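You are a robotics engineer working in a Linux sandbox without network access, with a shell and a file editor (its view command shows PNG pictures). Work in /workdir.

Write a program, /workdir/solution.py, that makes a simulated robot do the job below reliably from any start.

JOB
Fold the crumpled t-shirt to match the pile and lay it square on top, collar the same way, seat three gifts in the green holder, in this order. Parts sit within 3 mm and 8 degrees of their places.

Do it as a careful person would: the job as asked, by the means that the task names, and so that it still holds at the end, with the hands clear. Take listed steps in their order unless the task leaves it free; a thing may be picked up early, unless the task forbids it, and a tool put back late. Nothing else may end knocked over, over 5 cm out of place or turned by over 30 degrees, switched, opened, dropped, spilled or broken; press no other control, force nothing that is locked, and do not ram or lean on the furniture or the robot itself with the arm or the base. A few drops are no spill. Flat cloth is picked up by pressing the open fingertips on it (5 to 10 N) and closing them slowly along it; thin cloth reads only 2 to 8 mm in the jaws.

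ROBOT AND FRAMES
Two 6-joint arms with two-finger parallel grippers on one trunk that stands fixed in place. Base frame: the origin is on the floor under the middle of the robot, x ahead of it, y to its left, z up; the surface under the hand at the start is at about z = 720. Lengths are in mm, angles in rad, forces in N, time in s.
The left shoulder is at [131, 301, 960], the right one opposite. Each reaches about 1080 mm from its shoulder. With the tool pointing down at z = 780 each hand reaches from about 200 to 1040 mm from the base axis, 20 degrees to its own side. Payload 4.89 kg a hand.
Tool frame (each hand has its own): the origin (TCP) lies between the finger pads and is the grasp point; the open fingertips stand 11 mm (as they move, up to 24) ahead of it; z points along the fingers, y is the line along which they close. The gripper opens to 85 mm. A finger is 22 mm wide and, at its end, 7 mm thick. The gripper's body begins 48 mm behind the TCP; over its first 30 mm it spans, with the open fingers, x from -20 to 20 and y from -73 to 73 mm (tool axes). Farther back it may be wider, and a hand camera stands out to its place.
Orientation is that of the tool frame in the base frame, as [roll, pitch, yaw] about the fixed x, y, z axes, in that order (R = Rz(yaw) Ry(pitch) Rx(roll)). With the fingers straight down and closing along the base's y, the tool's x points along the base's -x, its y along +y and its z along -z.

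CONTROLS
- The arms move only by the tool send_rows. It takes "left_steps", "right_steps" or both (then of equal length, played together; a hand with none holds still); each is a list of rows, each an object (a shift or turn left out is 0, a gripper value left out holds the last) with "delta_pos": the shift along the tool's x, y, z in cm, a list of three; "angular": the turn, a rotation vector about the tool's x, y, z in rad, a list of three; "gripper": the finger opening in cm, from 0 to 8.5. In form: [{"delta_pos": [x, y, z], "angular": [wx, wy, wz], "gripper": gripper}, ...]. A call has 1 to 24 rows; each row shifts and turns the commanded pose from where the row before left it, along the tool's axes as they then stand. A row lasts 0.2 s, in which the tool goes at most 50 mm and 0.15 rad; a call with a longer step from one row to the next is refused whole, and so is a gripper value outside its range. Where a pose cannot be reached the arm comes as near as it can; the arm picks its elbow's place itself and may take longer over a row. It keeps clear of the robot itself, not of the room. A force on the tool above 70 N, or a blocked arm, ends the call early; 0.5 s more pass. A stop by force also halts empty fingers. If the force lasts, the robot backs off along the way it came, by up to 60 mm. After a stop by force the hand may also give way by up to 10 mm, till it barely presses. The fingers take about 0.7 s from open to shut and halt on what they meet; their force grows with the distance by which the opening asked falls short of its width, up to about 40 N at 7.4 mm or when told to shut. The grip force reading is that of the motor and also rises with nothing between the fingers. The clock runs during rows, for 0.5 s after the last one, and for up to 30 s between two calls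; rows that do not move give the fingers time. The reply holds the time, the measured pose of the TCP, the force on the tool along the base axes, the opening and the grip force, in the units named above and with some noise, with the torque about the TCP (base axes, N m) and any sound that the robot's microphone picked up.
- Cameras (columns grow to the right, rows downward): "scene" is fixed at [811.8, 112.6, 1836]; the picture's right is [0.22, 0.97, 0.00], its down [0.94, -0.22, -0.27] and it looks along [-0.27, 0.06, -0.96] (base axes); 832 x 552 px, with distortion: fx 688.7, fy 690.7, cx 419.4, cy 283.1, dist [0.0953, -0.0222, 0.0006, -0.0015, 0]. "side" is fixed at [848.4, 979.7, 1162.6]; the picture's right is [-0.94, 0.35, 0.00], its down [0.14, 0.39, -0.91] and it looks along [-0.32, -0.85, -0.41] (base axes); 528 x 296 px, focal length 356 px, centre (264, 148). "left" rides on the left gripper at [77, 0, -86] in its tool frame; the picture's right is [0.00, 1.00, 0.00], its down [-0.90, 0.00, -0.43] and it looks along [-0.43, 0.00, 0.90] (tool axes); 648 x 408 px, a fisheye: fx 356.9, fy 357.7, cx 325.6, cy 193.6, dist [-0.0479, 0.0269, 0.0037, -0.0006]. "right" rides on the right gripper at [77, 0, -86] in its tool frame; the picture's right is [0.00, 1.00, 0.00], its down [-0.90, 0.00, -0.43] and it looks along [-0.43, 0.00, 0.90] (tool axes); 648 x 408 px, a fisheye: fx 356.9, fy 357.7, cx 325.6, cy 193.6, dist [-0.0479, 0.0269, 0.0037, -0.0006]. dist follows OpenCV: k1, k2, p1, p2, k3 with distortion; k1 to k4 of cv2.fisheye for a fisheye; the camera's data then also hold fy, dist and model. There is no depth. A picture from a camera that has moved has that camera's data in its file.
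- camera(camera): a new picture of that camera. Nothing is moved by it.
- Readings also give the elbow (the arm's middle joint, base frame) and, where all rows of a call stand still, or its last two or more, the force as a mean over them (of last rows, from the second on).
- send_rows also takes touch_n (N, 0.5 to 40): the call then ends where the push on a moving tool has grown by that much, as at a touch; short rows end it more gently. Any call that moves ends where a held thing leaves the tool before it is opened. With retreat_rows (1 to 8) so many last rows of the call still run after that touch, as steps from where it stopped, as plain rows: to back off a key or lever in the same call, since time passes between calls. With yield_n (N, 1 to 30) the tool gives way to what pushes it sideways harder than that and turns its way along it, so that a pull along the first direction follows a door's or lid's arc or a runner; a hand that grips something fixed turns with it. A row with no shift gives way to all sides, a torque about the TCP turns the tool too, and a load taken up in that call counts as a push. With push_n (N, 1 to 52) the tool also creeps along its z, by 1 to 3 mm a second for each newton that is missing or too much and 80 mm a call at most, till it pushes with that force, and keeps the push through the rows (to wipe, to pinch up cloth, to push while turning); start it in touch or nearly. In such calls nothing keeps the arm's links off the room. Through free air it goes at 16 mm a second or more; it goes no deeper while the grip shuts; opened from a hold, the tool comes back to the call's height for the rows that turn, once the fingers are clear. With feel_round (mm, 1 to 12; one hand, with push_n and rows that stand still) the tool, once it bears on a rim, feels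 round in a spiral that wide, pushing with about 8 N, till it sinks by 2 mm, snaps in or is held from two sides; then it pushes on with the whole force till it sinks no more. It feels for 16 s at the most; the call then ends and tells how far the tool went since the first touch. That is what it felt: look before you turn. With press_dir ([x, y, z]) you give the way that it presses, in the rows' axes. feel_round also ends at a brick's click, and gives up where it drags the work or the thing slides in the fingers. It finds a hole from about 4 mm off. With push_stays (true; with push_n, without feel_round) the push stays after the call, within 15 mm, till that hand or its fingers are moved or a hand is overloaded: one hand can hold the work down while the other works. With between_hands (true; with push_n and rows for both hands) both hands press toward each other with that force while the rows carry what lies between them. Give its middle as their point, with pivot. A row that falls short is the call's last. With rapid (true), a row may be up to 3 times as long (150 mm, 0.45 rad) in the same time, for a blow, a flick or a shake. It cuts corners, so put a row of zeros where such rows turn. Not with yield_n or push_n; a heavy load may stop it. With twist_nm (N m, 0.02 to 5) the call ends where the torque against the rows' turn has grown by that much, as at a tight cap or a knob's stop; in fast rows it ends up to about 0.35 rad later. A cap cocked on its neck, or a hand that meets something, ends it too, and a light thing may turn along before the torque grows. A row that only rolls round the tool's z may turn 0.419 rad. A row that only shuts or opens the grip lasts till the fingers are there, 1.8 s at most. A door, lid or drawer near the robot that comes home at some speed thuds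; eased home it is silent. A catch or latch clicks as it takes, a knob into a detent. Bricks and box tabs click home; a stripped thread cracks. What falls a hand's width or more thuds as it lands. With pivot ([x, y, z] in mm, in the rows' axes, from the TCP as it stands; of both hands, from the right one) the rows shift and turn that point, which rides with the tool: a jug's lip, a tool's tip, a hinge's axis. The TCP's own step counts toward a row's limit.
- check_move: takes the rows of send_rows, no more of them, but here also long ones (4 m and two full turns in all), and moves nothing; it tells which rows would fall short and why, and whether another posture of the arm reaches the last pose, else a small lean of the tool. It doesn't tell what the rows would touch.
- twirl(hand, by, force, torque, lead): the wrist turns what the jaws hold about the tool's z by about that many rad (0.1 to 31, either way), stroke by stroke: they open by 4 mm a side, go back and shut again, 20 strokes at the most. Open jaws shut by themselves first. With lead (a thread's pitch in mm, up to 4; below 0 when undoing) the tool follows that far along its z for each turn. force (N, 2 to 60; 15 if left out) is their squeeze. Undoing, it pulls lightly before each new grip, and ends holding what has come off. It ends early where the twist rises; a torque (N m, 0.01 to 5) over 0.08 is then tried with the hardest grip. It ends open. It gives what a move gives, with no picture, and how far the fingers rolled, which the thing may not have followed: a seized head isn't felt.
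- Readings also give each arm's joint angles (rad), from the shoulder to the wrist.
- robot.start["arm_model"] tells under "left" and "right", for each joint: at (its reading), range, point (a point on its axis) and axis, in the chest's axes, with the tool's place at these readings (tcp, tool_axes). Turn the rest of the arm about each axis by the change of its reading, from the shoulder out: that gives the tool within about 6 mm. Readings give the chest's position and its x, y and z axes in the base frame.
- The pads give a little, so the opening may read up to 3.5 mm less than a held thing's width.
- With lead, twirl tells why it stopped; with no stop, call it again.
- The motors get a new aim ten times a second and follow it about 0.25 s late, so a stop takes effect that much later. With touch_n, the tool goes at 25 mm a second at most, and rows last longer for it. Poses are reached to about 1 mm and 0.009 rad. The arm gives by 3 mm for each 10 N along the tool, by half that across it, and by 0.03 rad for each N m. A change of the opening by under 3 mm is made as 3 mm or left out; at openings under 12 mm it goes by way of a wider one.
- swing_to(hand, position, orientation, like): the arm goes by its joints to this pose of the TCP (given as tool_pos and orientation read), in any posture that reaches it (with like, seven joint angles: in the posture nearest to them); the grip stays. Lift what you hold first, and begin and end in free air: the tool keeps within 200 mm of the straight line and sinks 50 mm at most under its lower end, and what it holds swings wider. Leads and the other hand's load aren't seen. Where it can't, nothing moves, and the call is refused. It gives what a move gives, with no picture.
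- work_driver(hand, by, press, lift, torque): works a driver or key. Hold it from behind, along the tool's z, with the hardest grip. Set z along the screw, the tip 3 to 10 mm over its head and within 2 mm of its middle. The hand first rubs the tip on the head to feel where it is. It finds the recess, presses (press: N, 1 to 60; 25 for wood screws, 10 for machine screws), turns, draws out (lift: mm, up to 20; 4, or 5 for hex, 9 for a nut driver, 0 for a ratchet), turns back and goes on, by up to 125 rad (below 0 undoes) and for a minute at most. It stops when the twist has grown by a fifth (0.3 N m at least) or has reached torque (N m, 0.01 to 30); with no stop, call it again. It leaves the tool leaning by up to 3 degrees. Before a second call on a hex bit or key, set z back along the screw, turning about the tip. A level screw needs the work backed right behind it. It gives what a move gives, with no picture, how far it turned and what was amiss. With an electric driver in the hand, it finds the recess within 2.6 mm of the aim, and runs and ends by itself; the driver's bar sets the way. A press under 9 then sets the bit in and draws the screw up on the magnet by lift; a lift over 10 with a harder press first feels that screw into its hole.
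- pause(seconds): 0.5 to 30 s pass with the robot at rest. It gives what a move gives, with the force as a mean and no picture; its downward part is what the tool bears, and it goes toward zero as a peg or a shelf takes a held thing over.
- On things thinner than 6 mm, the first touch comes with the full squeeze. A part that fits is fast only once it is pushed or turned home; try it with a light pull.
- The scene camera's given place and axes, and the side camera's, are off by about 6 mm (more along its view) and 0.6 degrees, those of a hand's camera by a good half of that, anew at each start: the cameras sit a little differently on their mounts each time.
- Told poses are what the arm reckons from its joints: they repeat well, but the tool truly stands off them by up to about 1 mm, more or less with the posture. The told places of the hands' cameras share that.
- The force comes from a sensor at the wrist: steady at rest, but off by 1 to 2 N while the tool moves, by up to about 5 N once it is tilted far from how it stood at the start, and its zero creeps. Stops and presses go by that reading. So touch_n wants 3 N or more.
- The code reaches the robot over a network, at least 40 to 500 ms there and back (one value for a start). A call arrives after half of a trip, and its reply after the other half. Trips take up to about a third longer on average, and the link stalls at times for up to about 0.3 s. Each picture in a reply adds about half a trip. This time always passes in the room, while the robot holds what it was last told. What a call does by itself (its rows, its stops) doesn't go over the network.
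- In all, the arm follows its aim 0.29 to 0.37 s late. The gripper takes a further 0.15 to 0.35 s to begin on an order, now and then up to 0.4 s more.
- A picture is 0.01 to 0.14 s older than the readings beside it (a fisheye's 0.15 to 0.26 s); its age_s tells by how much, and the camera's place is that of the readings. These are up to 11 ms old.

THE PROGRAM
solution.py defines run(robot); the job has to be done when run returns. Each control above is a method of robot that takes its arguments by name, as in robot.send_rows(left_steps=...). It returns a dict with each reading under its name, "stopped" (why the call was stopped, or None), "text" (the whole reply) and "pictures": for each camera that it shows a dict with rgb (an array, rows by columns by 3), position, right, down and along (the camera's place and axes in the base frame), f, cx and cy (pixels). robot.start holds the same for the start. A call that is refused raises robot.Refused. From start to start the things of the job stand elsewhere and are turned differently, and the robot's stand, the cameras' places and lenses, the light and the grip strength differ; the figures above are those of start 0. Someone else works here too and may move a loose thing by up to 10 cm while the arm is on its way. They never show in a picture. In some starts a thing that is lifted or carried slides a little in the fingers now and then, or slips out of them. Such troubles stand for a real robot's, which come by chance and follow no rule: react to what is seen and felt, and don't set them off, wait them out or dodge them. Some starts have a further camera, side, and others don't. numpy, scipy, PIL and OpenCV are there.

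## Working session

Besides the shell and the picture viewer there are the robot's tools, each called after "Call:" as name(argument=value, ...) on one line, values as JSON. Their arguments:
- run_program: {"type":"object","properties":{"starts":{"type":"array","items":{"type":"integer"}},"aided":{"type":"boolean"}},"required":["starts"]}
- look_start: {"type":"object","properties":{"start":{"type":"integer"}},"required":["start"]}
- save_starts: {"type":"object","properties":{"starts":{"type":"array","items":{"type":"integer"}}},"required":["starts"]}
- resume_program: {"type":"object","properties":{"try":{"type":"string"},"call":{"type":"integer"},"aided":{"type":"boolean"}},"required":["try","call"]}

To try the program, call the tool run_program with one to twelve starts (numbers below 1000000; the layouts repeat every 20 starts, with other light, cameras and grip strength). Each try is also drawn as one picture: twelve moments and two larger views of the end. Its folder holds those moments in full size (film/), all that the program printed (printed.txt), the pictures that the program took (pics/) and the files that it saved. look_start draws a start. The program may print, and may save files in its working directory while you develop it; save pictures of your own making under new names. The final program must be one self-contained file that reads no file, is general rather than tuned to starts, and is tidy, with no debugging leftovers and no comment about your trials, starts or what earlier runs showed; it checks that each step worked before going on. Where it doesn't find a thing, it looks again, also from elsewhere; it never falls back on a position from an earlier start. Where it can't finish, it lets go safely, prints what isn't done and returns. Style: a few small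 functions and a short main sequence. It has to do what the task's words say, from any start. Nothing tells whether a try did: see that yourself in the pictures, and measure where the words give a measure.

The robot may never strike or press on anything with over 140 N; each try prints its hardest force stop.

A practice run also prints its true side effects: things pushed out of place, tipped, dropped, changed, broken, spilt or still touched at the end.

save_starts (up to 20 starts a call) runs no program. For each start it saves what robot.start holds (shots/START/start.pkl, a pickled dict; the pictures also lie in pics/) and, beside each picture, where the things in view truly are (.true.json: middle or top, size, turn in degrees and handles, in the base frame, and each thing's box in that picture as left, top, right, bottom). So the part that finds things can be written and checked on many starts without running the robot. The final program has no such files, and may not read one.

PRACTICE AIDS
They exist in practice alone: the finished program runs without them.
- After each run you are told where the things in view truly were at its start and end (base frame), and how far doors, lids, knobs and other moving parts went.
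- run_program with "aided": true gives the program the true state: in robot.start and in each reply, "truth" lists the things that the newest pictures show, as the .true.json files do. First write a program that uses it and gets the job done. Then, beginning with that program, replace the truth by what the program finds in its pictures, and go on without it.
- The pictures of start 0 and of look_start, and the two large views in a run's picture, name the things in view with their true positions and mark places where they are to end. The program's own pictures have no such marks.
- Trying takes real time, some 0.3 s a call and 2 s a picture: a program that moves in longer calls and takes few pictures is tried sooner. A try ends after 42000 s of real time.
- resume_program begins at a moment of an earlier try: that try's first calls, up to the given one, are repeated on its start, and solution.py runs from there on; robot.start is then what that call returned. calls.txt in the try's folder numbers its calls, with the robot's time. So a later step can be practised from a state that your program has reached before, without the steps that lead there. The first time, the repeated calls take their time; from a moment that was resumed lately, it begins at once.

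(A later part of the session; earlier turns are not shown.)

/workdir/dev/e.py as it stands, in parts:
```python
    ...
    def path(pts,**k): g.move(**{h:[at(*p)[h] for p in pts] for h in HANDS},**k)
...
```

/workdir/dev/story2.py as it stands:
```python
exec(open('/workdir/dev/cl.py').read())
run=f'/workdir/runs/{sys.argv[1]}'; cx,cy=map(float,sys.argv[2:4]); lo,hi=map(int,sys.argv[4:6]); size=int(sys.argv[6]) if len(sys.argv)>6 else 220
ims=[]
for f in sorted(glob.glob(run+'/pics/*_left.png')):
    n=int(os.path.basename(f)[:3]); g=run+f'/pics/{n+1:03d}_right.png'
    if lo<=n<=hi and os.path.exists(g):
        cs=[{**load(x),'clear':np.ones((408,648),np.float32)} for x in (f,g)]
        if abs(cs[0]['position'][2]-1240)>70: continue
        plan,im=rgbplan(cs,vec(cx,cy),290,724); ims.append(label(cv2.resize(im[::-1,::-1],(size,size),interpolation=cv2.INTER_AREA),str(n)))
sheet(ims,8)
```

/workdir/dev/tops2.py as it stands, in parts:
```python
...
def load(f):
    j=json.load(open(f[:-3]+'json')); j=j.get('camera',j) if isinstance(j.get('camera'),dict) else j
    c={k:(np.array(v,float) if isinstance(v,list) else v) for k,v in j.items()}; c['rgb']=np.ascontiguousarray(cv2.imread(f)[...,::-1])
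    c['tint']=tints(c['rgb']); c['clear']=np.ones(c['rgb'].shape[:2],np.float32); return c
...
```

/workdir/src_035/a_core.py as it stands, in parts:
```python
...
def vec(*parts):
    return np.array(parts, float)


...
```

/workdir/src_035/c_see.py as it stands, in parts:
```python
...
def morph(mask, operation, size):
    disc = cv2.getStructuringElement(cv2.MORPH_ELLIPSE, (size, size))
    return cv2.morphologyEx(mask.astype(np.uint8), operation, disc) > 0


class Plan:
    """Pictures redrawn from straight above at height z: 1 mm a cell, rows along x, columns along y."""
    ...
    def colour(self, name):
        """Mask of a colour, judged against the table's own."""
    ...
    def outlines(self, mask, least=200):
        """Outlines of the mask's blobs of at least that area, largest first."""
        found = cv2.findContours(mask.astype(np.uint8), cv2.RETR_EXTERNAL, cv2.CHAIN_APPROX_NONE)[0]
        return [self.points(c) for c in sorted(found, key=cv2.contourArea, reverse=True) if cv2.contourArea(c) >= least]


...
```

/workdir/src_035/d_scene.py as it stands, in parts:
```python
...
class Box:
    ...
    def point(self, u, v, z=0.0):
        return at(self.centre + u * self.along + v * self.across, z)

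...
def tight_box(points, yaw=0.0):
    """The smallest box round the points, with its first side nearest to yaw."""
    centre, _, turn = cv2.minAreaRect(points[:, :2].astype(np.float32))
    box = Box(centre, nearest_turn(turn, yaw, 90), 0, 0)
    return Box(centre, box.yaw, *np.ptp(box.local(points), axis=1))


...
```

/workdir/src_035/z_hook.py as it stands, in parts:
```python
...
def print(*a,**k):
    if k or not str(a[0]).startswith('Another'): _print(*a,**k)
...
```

Call:
run_program(starts=[5002,5004,5008,5010,5011,5014,5016,5018,5015,5007,5005,5013])

```text
start 5002: the program ran to its end; ended at 446 s after 232 calls; force stops 0; side effects: none; picture: runs/035_start5002/film.png
truly, at the start (base frame, mm): yellow t-shirt middle [707.0, -45.0, 742.0], its own corners (two of the hem, then the upper outer ends) [[656.0, -68.0, 723.0], [711.0, -39.0, 722.0], [740.0, -106.0, 721.0], [663.0, 71.0, 721.0]], the middle of its top edge [752.0, -9.0, 722.0], 22% lying open; toothbrush case middle [580.0, 322.0, 739.0], turned -90.0 degrees; toothpaste middle [513.0, 248.0, 734.0], turned -99.0 degrees; sticker roll middle [540.0, -294.0, 741.0], turned -86.0 degrees; gift board middle [690.0, 322.0, 724.0], turned -90.0 degrees; gift holder middle [770.0, 322.0, 735.0], turned -90.0 degrees; folded yellow t-shirt middle [765.0, -328.0, 759.0], turned -77.0 degrees; t-shirt board middle [718.0, -334.0, 724.0], turned -78.0 degrees; folded yellow t-shirt middle [764.0, -318.0, 738.0], turned -80.0 degrees
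truly, at the end (base frame, mm): yellow t-shirt middle [758.0, -332.0, 784.0], its own corners (two of the hem, then the upper outer ends) [[813.0, -295.0, 775.0], [825.0, -345.0, 773.0], [837.0, -355.0, 778.0], [805.0, -268.0, 776.0]], the middle of its top edge [878.0, -310.0, 771.0], 28% lying open; toothbrush case middle [798.0, 321.0, 744.0], turned -89.0 degrees; toothpaste middle [738.0, 352.0, 747.0], turned -88.0 degrees; sticker roll middle [742.0, 259.0, 746.0], turned -173.0 degrees; gift board middle [688.0, 318.0, 724.0], turned -89.0 degrees; t-shirt board middle [718.0, -334.0, 724.0], turned -78.0 degrees
truly, parts that move: sliding glass door slides from 0 (shut) to 1150 (open) mm: 1150 at the start, 1150 to 1150 on the way, 1150 at the end

start 5004: the program ran to its end; ended at 471 s after 234 calls; force stops 0; side effects: none; picture: runs/035_start5004/film.png
truly, at the start (base frame, mm): yellow t-shirt middle [757.0, 5.0, 742.0], its own corners (two of the hem, then the upper outer ends) [[706.0, -18.0, 723.0], [761.0, 11.0, 722.0], [790.0, -56.0, 721.0], [713.0, 121.0, 721.0]], the middle of its top edge [803.0, 41.0, 722.0], 22% lying open; toothbrush case middle [595.0, 351.0, 739.0], turned -89.0 degrees; toothpaste middle [684.0, 381.0, 742.0], turned 78.0 degrees; sticker roll middle [569.0, -279.0, 739.0], turned 18.0 degrees; gift board middle [740.0, 372.0, 724.0], turned -90.0 degrees; t-shirt board middle [758.0, -326.0, 724.0], turned -81.0 degrees; folded yellow t-shirt middle [806.0, -322.0, 759.0], turned -80.0 degrees; gift holder middle [820.0, 372.0, 735.0], turned -90.0 degrees; folded yellow t-shirt middle [805.0, -312.0, 738.0], turned -83.0 degrees
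truly, at the end (base frame, mm): yellow t-shirt middle [800.0, -323.0, 784.0], its own corners (two of the hem, then the upper outer ends) [[846.0, -299.0, 783.0], [869.0, -353.0, 774.0], [883.0, -339.0, 773.0], [856.0, -261.0, 770.0]], the middle of its top edge [919.0, -291.0, 768.0], 29% lying open; toothbrush case middle [851.0, 372.0, 744.0], turned -90.0 degrees; toothpaste middle [793.0, 405.0, 747.0], turned 90.0 degrees; sticker roll middle [793.0, 312.0, 746.0], turned -149.0 degrees; gift board middle [740.0, 372.0, 724.0], turned -90.0 degrees; t-shirt board middle [758.0, -326.0, 724.0], turned -81.0 degrees; folded yellow t-shirt middle [806.0, -322.0, 759.0], turned -80.0 degrees
truly, parts that move: sliding glass door slides from 0 (shut) to 1150 (open) mm: 1150 at the start, 1150 to 1150 on the way, 1150 at the end
Another try at the sticker roll: a motion was stopped: stopped in row 5 (left hand): the held thing left the tool; the commanded pose is now the measured one

start 5008: the program ran to its end; ended at 431 s after 239 calls; force stops 0; side effects: none; picture: runs/035_start5008/film.png
truly, at the start (base frame, mm): yellow t-shirt middle [757.0, -45.0, 742.0], its own corners (two of the hem, then the upper outer ends) [[706.0, -68.0, 723.0], [761.0, -39.0, 722.0], [790.0, -106.0, 721.0], [713.0, 71.0, 721.0]], the middle of its top edge [802.0, -9.0, 722.0], 22% lying open; toothbrush case middle [573.0, 293.0, 736.0], turned -81.0 degrees; toothpaste middle [665.0, 330.0, 742.0], turned -109.0 degrees; sticker roll middle [605.0, -307.0, 741.0], turned 170.0 degrees; gift board middle [740.0, 322.0, 724.0], turned -90.0 degrees; gift holder middle [820.0, 322.0, 735.0], turned -90.0 degrees
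truly, at the end (base frame, mm): yellow t-shirt middle [815.0, -347.0, 783.0], its own corners (two of the hem, then the upper outer ends) [[856.0, -302.0, 778.0], [860.0, -356.0, 774.0], [895.0, -388.0, 772.0], [896.0, -356.0, 784.0]], the middle of its top edge [936.0, -307.0, 771.0], 31% lying open; toothbrush case middle [844.0, 319.0, 744.0], turned -86.0 degrees; toothpaste middle [784.0, 348.0, 747.0], turned -86.0 degrees; sticker roll middle [790.0, 255.0, 746.0], turned 170.0 degrees; gift board middle [734.0, 312.0, 724.0], turned -86.0 degrees
truly, parts that move: sliding glass door slides from 0 (shut) to 1150 (open) mm: 1150 at the start, 1150 to 1150 on the way, 1150 at the end

start 5010: the program ran to its end; ended at 503 s after 289 calls; force stops 0; side effects: none; picture: runs/035_start5010/film.png
truly, at the start (base frame, mm): yellow t-shirt middle [707.0, 105.0, 742.0], its own corners (two of the hem, then the upper outer ends) [[656.0, 82.0, 723.0], [711.0, 111.0, 722.0], [740.0, 44.0, 721.0], [663.0, 221.0, 721.0]], the middle of its top edge [753.0, 141.0, 722.0], 22% lying open; toothbrush case middle [580.0, 472.0, 739.0], turned -90.0 degrees; toothpaste middle [645.0, 472.0, 742.0], turned -90.0 degrees; sticker roll middle [550.0, -320.0, 739.0], turned 128.0 degrees; t-shirt board middle [731.0, -240.0, 724.0], turned -92.0 degrees; folded yellow t-shirt middle [779.0, -245.0, 759.0], turned -91.0 degrees; gift board middle [690.0, 472.0, 724.0], turned -90.0 degrees; folded yellow t-shirt middle [777.0, -244.0, 738.0], turned -94.0 degrees
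truly, at the end (base frame, mm): yellow t-shirt middle [763.0, -246.0, 784.0], its own corners (two of the hem, then the upper outer ends) [[823.0, -230.0, 777.0], [827.0, -266.0, 774.0], [810.0, -319.0, 776.0], [831.0, -198.0, 771.0]], the middle of its top edge [880.0, -260.0, 771.0], 28% lying open; toothbrush case middle [801.0, 471.0, 744.0], turned -90.0 degrees; toothpaste middle [743.0, 504.0, 747.0], turned -90.0 degrees; sticker roll middle [743.0, 412.0, 746.0], turned 132.0 degrees; gift board middle [690.0, 472.0, 724.0], turned -90.0 degrees
truly, parts that move: sliding glass door slides from 0 (shut) to 1150 (open) mm: 1150 at the start, 1150 to 1150 on the way, 1150 at the end
Another try at the toothbrush case: a motion was stopped: stopped in row 7 (left hand): the held thing left the tool; the commanded pose is now the measured one
Another try at the toothbrush case: a motion was stopped: stopped in row 4 (left hand): the held thing left the tool; the commanded pose is now the measured one

start 5011: the program ran to its end; ended at 1038 s after 488 calls; force stops 0; side effects: none; picture: runs/035_start5011/film.png
truly, at the start (base frame, mm): yellow t-shirt middle [757.0, -95.0, 742.0], its own corners (two of the hem, then the upper outer ends) [[706.0, -118.0, 723.0], [761.0, -89.0, 722.0], [789.0, -156.0, 721.0], [713.0, 21.0, 721.0]], the middle of its top edge [802.0, -59.0, 722.0], 22% lying open; toothbrush case middle [562.0, 295.0, 732.0], turned -93.0 degrees; toothpaste middle [695.0, 272.0, 742.0], turned -90.0 degrees; sticker roll middle [553.0, -352.0, 737.0], turned 41.0 degrees; gift board middle [740.0, 272.0, 724.0], turned -90.0 degrees; gift holder middle [820.0, 272.0, 735.0], turned -90.0 degrees
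truly, at the end (base frame, mm): yellow t-shirt middle [769.0, -434.0, 783.0], its own corners (two of the hem, then the upper outer ends) [[826.0, -396.0, 780.0], [826.0, -448.0, 773.0], [815.0, -452.0, 779.0], [843.0, -402.0, 770.0]], the middle of its top edge [897.0, -437.0, 773.0], 29% lying open; toothbrush case middle [849.0, 272.0, 744.0], turned -90.0 degrees; toothpaste middle [791.0, 305.0, 747.0], turned -90.0 degrees; sticker roll middle [791.0, 211.0, 746.0], turned 43.0 degrees; folded yellow t-shirt middle [788.0, -445.0, 759.0], turned -89.0 degrees; t-shirt board middle [740.0, -442.0, 724.0], turned -90.0 degrees; folded yellow t-shirt middle [786.0, -442.0, 738.0], turned -91.0 degrees
truly, parts that move: sliding glass door slides from 0 (shut) to 1150 (open) mm: 1150 at the start, 1150 to 1150 on the way, 1150 at the end
Another try at the shirt: it does not lie neatly on the pile
Another try at the shirt: the fingers did not catch the cloth
Another try at the shirt: the shirt does not hang by a corner
Another try at the shirt: the shirt does not lie flat on its front

start 5014: the program ran to its end; ended at 475 s after 251 calls; force stops 0; side effects: none; picture: runs/035_start5014/film.png
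truly, at the start (base frame, mm): yellow t-shirt middle [707.0, 106.0, 742.0], its own corners (two of the hem, then the upper outer ends) [[656.0, 83.0, 723.0], [711.0, 112.0, 722.0], [740.0, 44.0, 721.0], [663.0, 221.0, 721.0]], the middle of its top edge [752.0, 141.0, 722.0], 22% lying open; toothbrush case middle [541.0, 488.0, 739.0], turned 134.0 degrees; toothpaste middle [645.0, 472.0, 742.0], turned -90.0 degrees; sticker roll middle [596.0, -223.0, 741.0], turned 21.0 degrees; gift board middle [690.0, 472.0, 724.0], turned -90.0 degrees; t-shirt board middle [759.0, -152.0, 724.0], turned -92.0 degrees; folded yellow t-shirt middle [806.0, -157.0, 759.0], turned -91.0 degrees; folded yellow t-shirt middle [805.0, -155.0, 738.0], turned -94.0 degrees; gift holder middle [770.0, 472.0, 735.0], turned -90.0 degrees
truly, at the end (base frame, mm): yellow t-shirt middle [792.0, -157.0, 785.0], its own corners (two of the hem, then the upper outer ends) [[858.0, -124.0, 773.0], [842.0, -195.0, 773.0], [850.0, -210.0, 773.0], [862.0, -103.0, 771.0]], the middle of its top edge [916.0, -158.0, 771.0], 27% lying open; toothbrush case middle [801.0, 471.0, 744.0], turned 90.0 degrees; toothpaste middle [742.0, 505.0, 747.0], turned -90.0 degrees; sticker roll middle [743.0, 412.0, 746.0], turned -116.0 degrees; gift board middle [690.0, 472.0, 724.0], turned -90.0 degrees
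truly, parts that move: sliding glass door slides from 0 (shut) to 1150 (open) mm: 1150 at the start, 1150 to 1150 on the way, 1150 at the end
Another try at the toothpaste: a motion was stopped: stopped in row 7 (left hand): the held thing left the tool; the commanded pose is now the measured one
Another try at the sticker roll: a motion was stopped: stopped in row 11 (left hand): the held thing left the tool; the commanded pose is now the measured one

start 5016: the program ran to its end; ended at 424 s after 203 calls; force stops 0; side effects: none; picture: runs/035_start5016/film.png
truly, at the start (base frame, mm): yellow t-shirt middle [657.0, -95.0, 742.0], its own corners (two of the hem, then the upper outer ends) [[606.0, -118.0, 723.0], [661.0, -89.0, 722.0], [689.0, -156.0, 721.0], [613.0, 21.0, 721.0]], the middle of its top edge [702.0, -59.0, 722.0], 22% lying open; toothbrush case middle [514.0, 253.0, 739.0], turned 89.0 degrees; toothpaste middle [596.0, 303.0, 742.0], turned 116.0 degrees; sticker roll middle [502.0, -349.0, 741.0], turned 119.0 degrees; gift board middle [640.0, 272.0, 724.0], turned -90.0 degrees; gift holder middle [720.0, 272.0, 735.0], turned -90.0 degrees
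truly, at the end (base frame, mm): yellow t-shirt middle [704.0, -449.0, 784.0], its own corners (two of the hem, then the upper outer ends) [[775.0, -419.0, 774.0], [765.0, -480.0, 775.0], [757.0, -499.0, 783.0], [775.0, -398.0, 775.0]], the middle of its top edge [823.0, -453.0, 771.0], 28% lying open; toothbrush case middle [750.0, 272.0, 744.0], turned 90.0 degrees; toothpaste middle [692.0, 304.0, 747.0], turned 90.0 degrees; sticker roll middle [692.0, 212.0, 746.0], turned 22.0 degrees; t-shirt board middle [665.0, -443.0, 724.0], turned -89.0 degrees; folded yellow t-shirt middle [713.0, -445.0, 759.0], turned -88.0 degrees; folded yellow t-shirt middle [712.0, -441.0, 738.0], turned -90.0 degrees
truly, parts that move: sliding glass door slides from 0 (shut) to 1150 (open) mm: 1150 at the start, 1150 to 1150 on the way, 1150 at the end

start 5018: the program ran to its end; ended at 474 s after 218 calls; force stops 0; side effects: none; picture: runs/035_start5018/film.png
truly, at the start (base frame, mm): yellow t-shirt middle [757.0, 55.0, 742.0], its own corners (two of the hem, then the upper outer ends) [[706.0, 32.0, 723.0], [761.0, 61.0, 722.0], [790.0, -6.0, 721.0], [713.0, 171.0, 721.0]], the middle of its top edge [803.0, 91.0, 722.0], 22% lying open; toothbrush case middle [574.0, 349.0, 736.0], turned -102.0 degrees; toothpaste middle [695.0, 422.0, 742.0], turned -90.0 degrees; sticker roll middle [621.0, -225.0, 741.0], turned 163.0 degrees; folded yellow t-shirt middle [827.0, -284.0, 759.0], turned -83.0 degrees; t-shirt board middle [779.0, -285.0, 724.0], turned -85.0 degrees; folded yellow t-shirt middle [827.0, -276.0, 738.0], turned -86.0 degrees
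truly, at the end (base frame, mm): yellow t-shirt middle [811.0, -281.0, 784.0], its own corners (two of the hem, then the upper outer ends) [[880.0, -237.0, 777.0], [880.0, -302.0, 774.0], [880.0, -311.0, 783.0], [859.0, -250.0, 789.0]], the middle of its top edge [925.0, -246.0, 771.0], 28% lying open; toothbrush case middle [850.0, 422.0, 744.0], turned -90.0 degrees; toothpaste middle [792.0, 455.0, 747.0], turned -90.0 degrees; sticker roll middle [791.0, 362.0, 746.0], turned 76.0 degrees; gift board middle [740.0, 422.0, 724.0], turned -90.0 degrees
truly, parts that move: sliding glass door slides from 0 (shut) to 1150 (open) mm: 1150 at the start, 1150 to 1150 on the way, 1150 at the end

start 5015: the program ran to its end; ended at 493 s after 233 calls; force stops 0; side effects: none; picture: runs/035_start5015/film.png
truly, at the start (base frame, mm): yellow t-shirt middle [757.0, 5.0, 742.0], its own corners (two of the hem, then the upper outer ends) [[706.0, -18.0, 723.0], [761.0, 11.0, 722.0], [790.0, -56.0, 721.0], [713.0, 121.0, 721.0]], the middle of its top edge [803.0, 41.0, 722.0], 22% lying open; toothbrush case middle [602.0, 399.0, 739.0], turned -139.0 degrees; toothpaste middle [695.0, 372.0, 742.0], turned -90.0 degrees; sticker roll middle [608.0, -427.0, 741.0], turned -153.0 degrees; gift board middle [740.0, 372.0, 724.0], turned -90.0 degrees; gift holder middle [820.0, 372.0, 735.0], turned -90.0 degrees
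truly, at the end (base frame, mm): yellow t-shirt middle [795.0, -321.0, 782.0], its own corners (two of the hem, then the upper outer ends) [[848.0, -288.0, 776.0], [863.0, -341.0, 774.0], [869.0, -352.0, 779.0], [856.0, -267.0, 771.0]], the middle of its top edge [919.0, -309.0, 769.0], 29% lying open; toothbrush case middle [851.0, 372.0, 744.0], turned 90.0 degrees; toothpaste middle [793.0, 405.0, 747.0], turned -90.0 degrees; sticker roll middle [792.0, 312.0, 746.0], turned -154.0 degrees; gift board middle [740.0, 372.0, 724.0], turned -90.0 degrees; t-shirt board middle [755.0, -320.0, 724.0], turned -83.0 degrees; folded yellow t-shirt middle [803.0, -317.0, 759.0], turned -82.0 degrees
truly, parts that move: sliding glass door slides from 0 (shut) to 1150 (open) mm: 1150 at the start, 1150 to 1150 on the way, 1150 at the end

start 5007: the program ran to its end; ended at 465 s after 257 calls; force stops 0; side effects: none; picture: runs/035_start5007/film.png
truly, at the start (base frame, mm): yellow t-shirt middle [757.0, -45.0, 742.0], its own corners (two of the hem, then the upper outer ends) [[706.0, -68.0, 723.0], [761.0, -39.0, 722.0], [790.0, -106.0, 721.0], [713.0, 71.0, 721.0]], the middle of its top edge [802.0, -9.0, 722.0], 22% lying open; toothbrush case middle [603.0, 328.0, 739.0], turned 108.0 degrees; toothpaste middle [695.0, 322.0, 742.0], turned -90.0 degrees; sticker roll middle [635.0, -287.0, 741.0], turned -2.0 degrees; gift board middle [740.0, 322.0, 724.0], turned -90.0 degrees; gift holder middle [820.0, 322.0, 735.0], turned -90.0 degrees
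truly, at the end (base frame, mm): yellow t-shirt middle [839.0, -351.0, 783.0], its own corners (two of the hem, then the upper outer ends) [[894.0, -317.0, 774.0], [913.0, -354.0, 773.0], [906.0, -390.0, 785.0], [888.0, -279.0, 779.0]], the middle of its top edge [956.0, -324.0, 771.0], 29% lying open; toothbrush case middle [849.0, 320.0, 744.0], turned 90.0 degrees; toothpaste middle [791.0, 354.0, 747.0], turned -90.0 degrees; sticker roll middle [792.0, 261.0, 746.0], turned -3.0 degrees; gift board middle [740.0, 322.0, 724.0], turned -90.0 degrees
truly, parts that move: sliding glass door slides from 0 (shut) to 1150 (open) mm: 1150 at the start, 1150 to 1150 on the way, 1150 at the end
Another try at the toothpaste: the toothpaste was not gripped

start 5005: the program ran to its end; ended at 699 s after 345 calls; force stops 0; side effects: none; picture: runs/035_start5005/film.png
truly, at the start (base frame, mm): yellow t-shirt middle [657.0, 105.0, 742.0], its own corners (two of the hem, then the upper outer ends) [[606.0, 82.0, 723.0], [661.0, 111.0, 722.0], [690.0, 44.0, 721.0], [613.0, 221.0, 721.0]], the middle of its top edge [703.0, 141.0, 722.0], 22% lying open; toothbrush case middle [476.0, 464.0, 737.0], turned -117.0 degrees; toothpaste middle [595.0, 472.0, 742.0], turned -90.0 degrees; sticker roll middle [602.0, -194.0, 741.0], turned 124.0 degrees; gift board middle [640.0, 472.0, 724.0], turned -90.0 degrees; gift holder middle [720.0, 472.0, 735.0], turned -90.0 degrees
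truly, at the end (base frame, mm): yellow t-shirt middle [797.0, -226.0, 784.0], its own corners (two of the hem, then the upper outer ends) [[857.0, -207.0, 779.0], [856.0, -263.0, 780.0], [862.0, -240.0, 774.0], [854.0, -167.0, 772.0]], the middle of its top edge [916.0, -233.0, 770.0], 27% lying open; toothbrush case middle [751.0, 471.0, 744.0], turned -90.0 degrees; toothpaste middle [693.0, 505.0, 747.0], turned -90.0 degrees; sticker roll middle [692.0, 412.0, 746.0], turned 34.0 degrees; gift board middle [640.0, 472.0, 724.0], turned -90.0 degrees
truly, parts that move: sliding glass door slides from 0 (shut) to 1150 (open) mm: 1150 at the start, 1150 to 1150 on the way, 1150 at the end
Another try at the shirt: it does not lie neatly on the pile
Another try at the toothpaste: a motion was stopped: stopped in row 6 (left hand): the held thing left the tool; the commanded pose is now the measured one

start 5013: the program ran to its end; ended at 763 s after 475 calls; force stops 0; side effects: none; picture: runs/035_start5013/film.png
truly, at the start (base frame, mm): yellow t-shirt middle [757.0, 5.0, 742.0], its own corners (two of the hem, then the upper outer ends) [[706.0, -18.0, 723.0], [761.0, 11.0, 722.0], [790.0, -56.0, 721.0], [713.0, 121.0, 721.0]], the middle of its top edge [803.0, 41.0, 722.0], 22% lying open; toothbrush case middle [583.0, 347.0, 738.0], turned -116.0 degrees; toothpaste middle [708.0, 392.0, 742.0], turned -70.0 degrees; sticker roll middle [633.0, -420.0, 741.0], turned 32.0 degrees; gift board middle [740.0, 372.0, 724.0], turned -90.0 degrees; gift holder middle [820.0, 372.0, 735.0], turned -90.0 degrees; folded yellow t-shirt middle [801.0, -281.0, 759.0], turned -70.0 degrees; t-shirt board middle [754.0, -294.0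, 724.0], turned -71.0 degrees; folded yellow t-shirt middle [798.0, -277.0, 738.0], turned -72.0 degrees
truly, at the end (base frame, mm): yellow t-shirt middle [791.0, -284.0, 784.0], its own corners (two of the hem, then the upper outer ends) [[837.0, -232.0, 779.0], [857.0, -281.0, 774.0], [858.0, -276.0, 781.0], [828.0, -197.0, 772.0]], the middle of its top edge [907.0, -246.0, 771.0], 27% lying open; toothbrush case middle [920.0, 349.0, 731.0], turned -88.0 degrees; toothpaste middle [805.0, 406.0, 747.0], turned -86.0 degrees; sticker roll middle [810.0, 313.0, 746.0], turned 36.0 degrees; gift board middle [755.0, 369.0, 724.0], turned -86.0 degrees
truly, parts that move: sliding glass door slides from 0 (shut) to 1150 (open) mm: 1150 at the start, 1150 to 1150 on the way, 1150 at the end
Another try at the toothbrush case: the toothbrush case was not gripped
Another try at the toothbrush case: the toothbrush case was not gripped
Another try at the toothbrush case: the toothbrush case was not gripped
Another try at the toothbrush case: the toothbrush case was not gripped
Another try at the toothbrush case: the toothbrush case was not gripped
Another try at the toothbrush case: the toothbrush case was not gripped
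Another try at the toothbrush case: the toothbrush case was not gripped
Another try at the toothbrush case: the toothbrush case was not gripped
Another try at the toothbrush case: the toothbrush case was not gripped
Another try at the toothbrush case: the toothbrush case was not gripped
Another try at the toothbrush case: the toothbrush case was not gripped
Another try at the toothbrush case: the toothbrush case was not gripped
Another try at the toothbrush case: the toothbrush case was not gripped
Another try at the toothbrush case: the toothbrush case was not gripped
Another try at the toothbrush case: the toothbrush case was not gripped
Another try at the toothbrush case: the toothbrush case was not gripped
Not done: the toothbrush case is not in its pocket
```

```bash
cd /workdir && python dev/tops3.py 035 && cp view/a.png view/b.png && python dev/story2.py 035_start5013 780 130 0 200 300
```

```text
5002 final pile 221x183 over 11.4 | beyond pile (229x189): far 7 near 4 left -4 right 8 | logo 23 -5
5004 final pile 219x182 over 13.2 | beyond pile (229x189): far 8 near 0 left 4 right 1 | logo 30 3
5005 rejected pile 220x182 over 7.9 | beyond pile (229x189): far 3 near 3 left -8 right 0 | logo 20 -18
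5005 final pile 220x181 over 10.4 | beyond pile (229x189): far 4 near -3 left -5 right 7 | logo 30 -14
5007 final pile 222x183 over 13.9 | beyond pile (229x189): far 2 near 8 left 11 right -7 | logo 21 9
5008 final pile 218x181 over 11.6 | beyond pile (229x189): far 5 near 6 left 2 right 7 | logo 23 -9
5010 final pile 221x182 over 12.0 | beyond pile (229x189): far 4 near 8 left -4 right 4 | logo 13 -9
5011 rejected pile 222x182 over 20.7 | beyond pile (229x189): far 7 near 7 left 17 right -7 | logo 23 14
5011 final pile 221x183 over 18.9 | beyond pile (229x189): far 2 near 13 left 16 right -8 | logo 19 1
5013 final pile 218x180 over 10.5 | beyond pile (229x189): far 5 near 2 left -5 right -2 | logo 25 -14
5014 final pile 219x181 over 10.1 | beyond pile (229x189): far 5 near 5 left -4 right -3 | logo 29 2
5015 final pile 221x183 over 18.2 | beyond pile (229x189): far 5 near 3 left -4 right 15 | logo 23 -8
5016 final pile 219x181 over 16.6 | beyond pile (229x189): far 2 near 2 left -4 right 12 | logo 21 -8
5018 final pile 217x180 over 16.0 | beyond pile (229x189): far -1 near 7 left 11 right -9 | logo 14 14
```

View /workdir/runs/035_start5013/film.png

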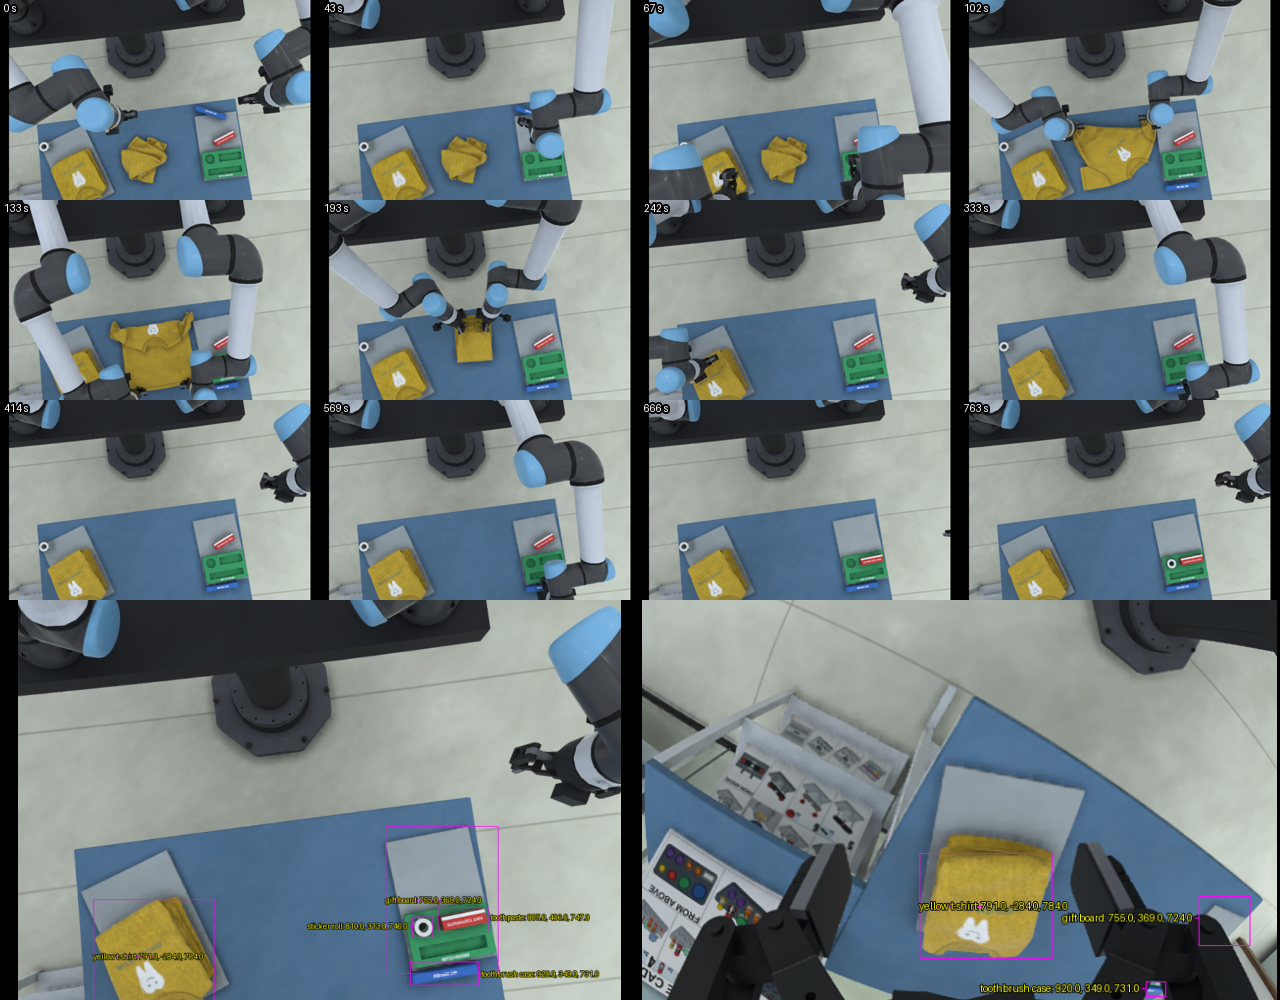

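View /workdir/view/b.png

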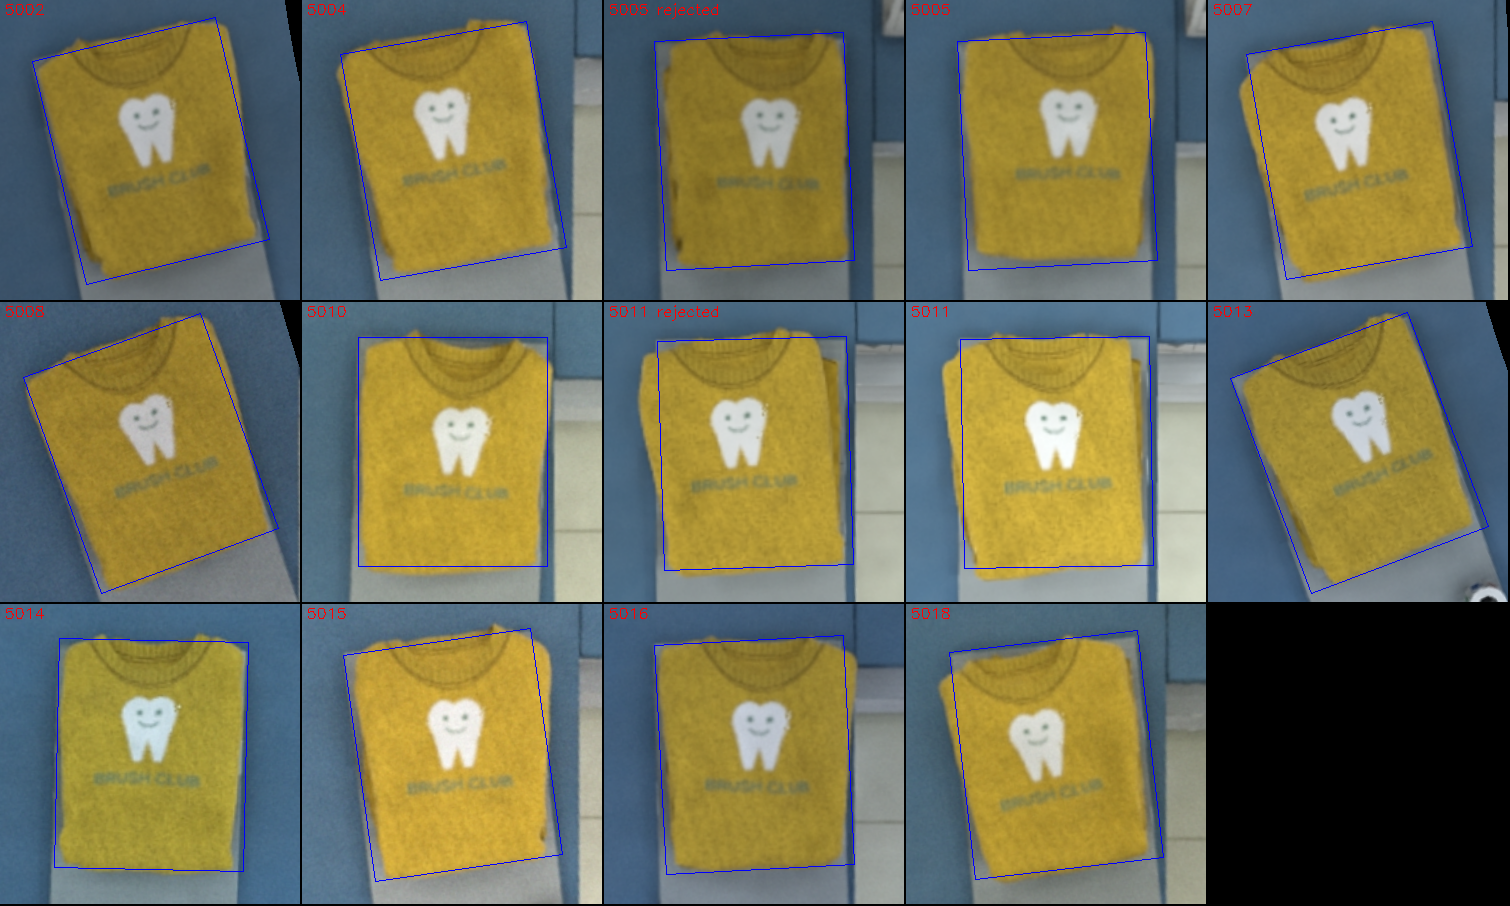

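View /workdir/view/a.png

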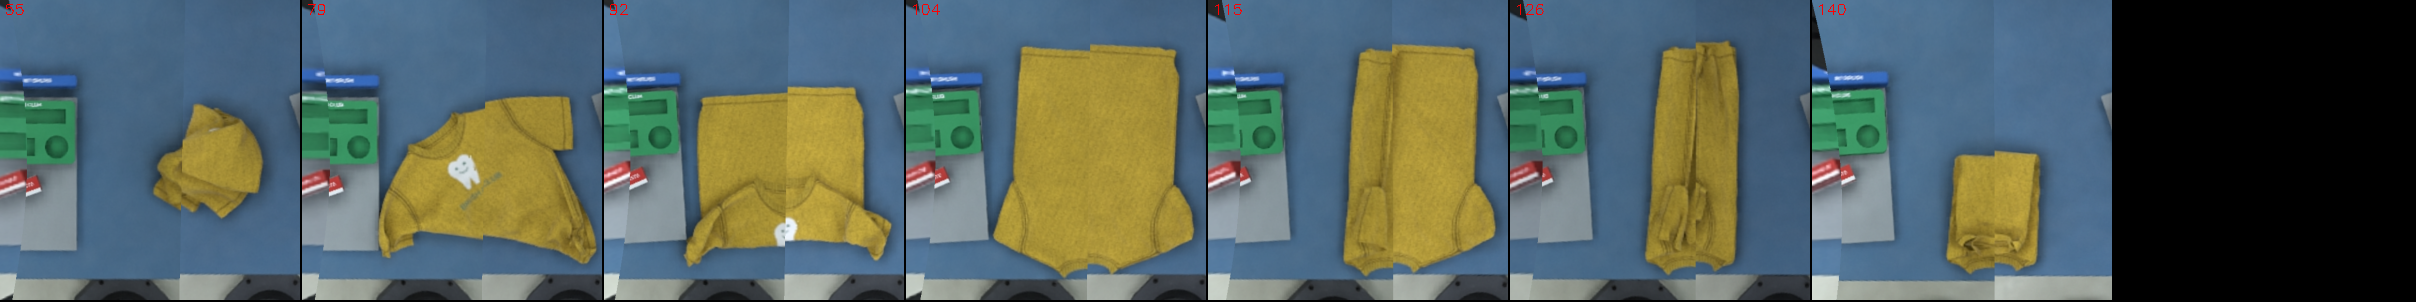

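```bash
cd /workdir && cat > dev/nudge.py <<'E'
exec(open('/workdir/dev/tops2.py').read().split('ims=[]')[0])
for a in sys.argv[1:]:
    print('==',a); ref=None
    for f in sorted(glob.glob(f'/workdir/runs/{a}/pics/*_left.png'))[1:]:
        n=int(os.path.basename(f)[:3])
        if n>200: break
        c=load(f)
        if c['position'][2]<1150: continue
        plan=Plan([c],vec(780,330),260,742); g=plan.outlines(morph(plan.colour('green'),cv2.MORPH_OPEN,3),3000)
        if g:
            b=tight_box(g[0],0); q=b.point(-b.length/2,-b.width/2)
            print(n,f'({q[0]:.0f},{q[1]:.0f},{b.yaw:.1f})',end='  ')
    print()
E
python dev/nudge.py 035_start5013 035_start5008 035_start5002 032_start4013 032_start4019 031_start3002
```

```text
== 035_start5013
2 (753,278,0.0)  17 (759,270,0.0)  51 (752,278,0.0)  55 (754,276,0.0)  79 (754,276,0.0)  92 (772,276,2.5)  104 (773,274,3.0)  115 (773,275,3.0)  126 (773,274,3.5)  140 (770,274,3.7)  162 (773,276,3.6)  167 (773,277,3.7)  185 (772,277,3.7)  
== 035_start5008
2 (754,229,0.0)  18 (757,221,-0.5)  52 (753,228,0.0)  56 (756,225,0.0)  80 (756,226,0.0)  93 (756,226,0.0)  105 (756,226,0.0)  116 (755,217,3.4)  127 (755,217,3.3)  141 (752,216,4.3)  163 (753,220,3.4)  193 (753,220,3.3)  
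== 035_start5002
2 (712,227,0.0)  18 (709,224,0.0)  38 (712,227,0.0)  43 (706,223,0.0)  60 (712,227,0.0)  64 (710,227,0.0)  88 (711,225,0.8)  101 (711,225,1.1)  113 (711,226,0.0)  129 (711,221,2.0)  139 (711,221,2.3)  153 (708,223,1.3)  175 (711,225,1.1)  196 (711,224,1.2)  
== 032_start4013
2 (759,283,0.0)  18 (757,275,0.0)  53 (760,282,0.0)  57 (759,282,0.0)  60 (761,281,0.0)  84 (761,280,0.0)  97 (772,276,2.4)  109 (772,275,2.4)  120 (772,275,2.9)  131 (772,274,3.2)  145 (770,275,3.2)  167 (770,278,2.3)  192 (770,277,2.6)  
== 032_start4019
2 (762,186,0.0)  18 (758,181,0.4)  38 (763,177,0.0)  63 (763,177,0.0)  77 (776,176,2.1)  90 (777,176,2.5)  101 (777,176,2.7)  112 (777,176,3.0)  126 (772,176,2.8)  149 (775,185,2.5)  175 (775,185,2.4)  183 (775,185,2.4)  
== 031_start3002
2 (711,230,0.0)  18 (705,225,0.0)  52 (710,229,0.0)  55 (710,230,0.0)  79 (710,231,0.0)  92 (710,230,0.0)  104 (710,230,0.0)  115 (709,221,2.9)  126 (709,221,2.9)  140 (710,220,4.6)  162 (710,220,3.5)  167 (710,220,3.7)  172 (703,216,3.7)  190 (710,220,3.7)  195 (710,220,3.7)  
```

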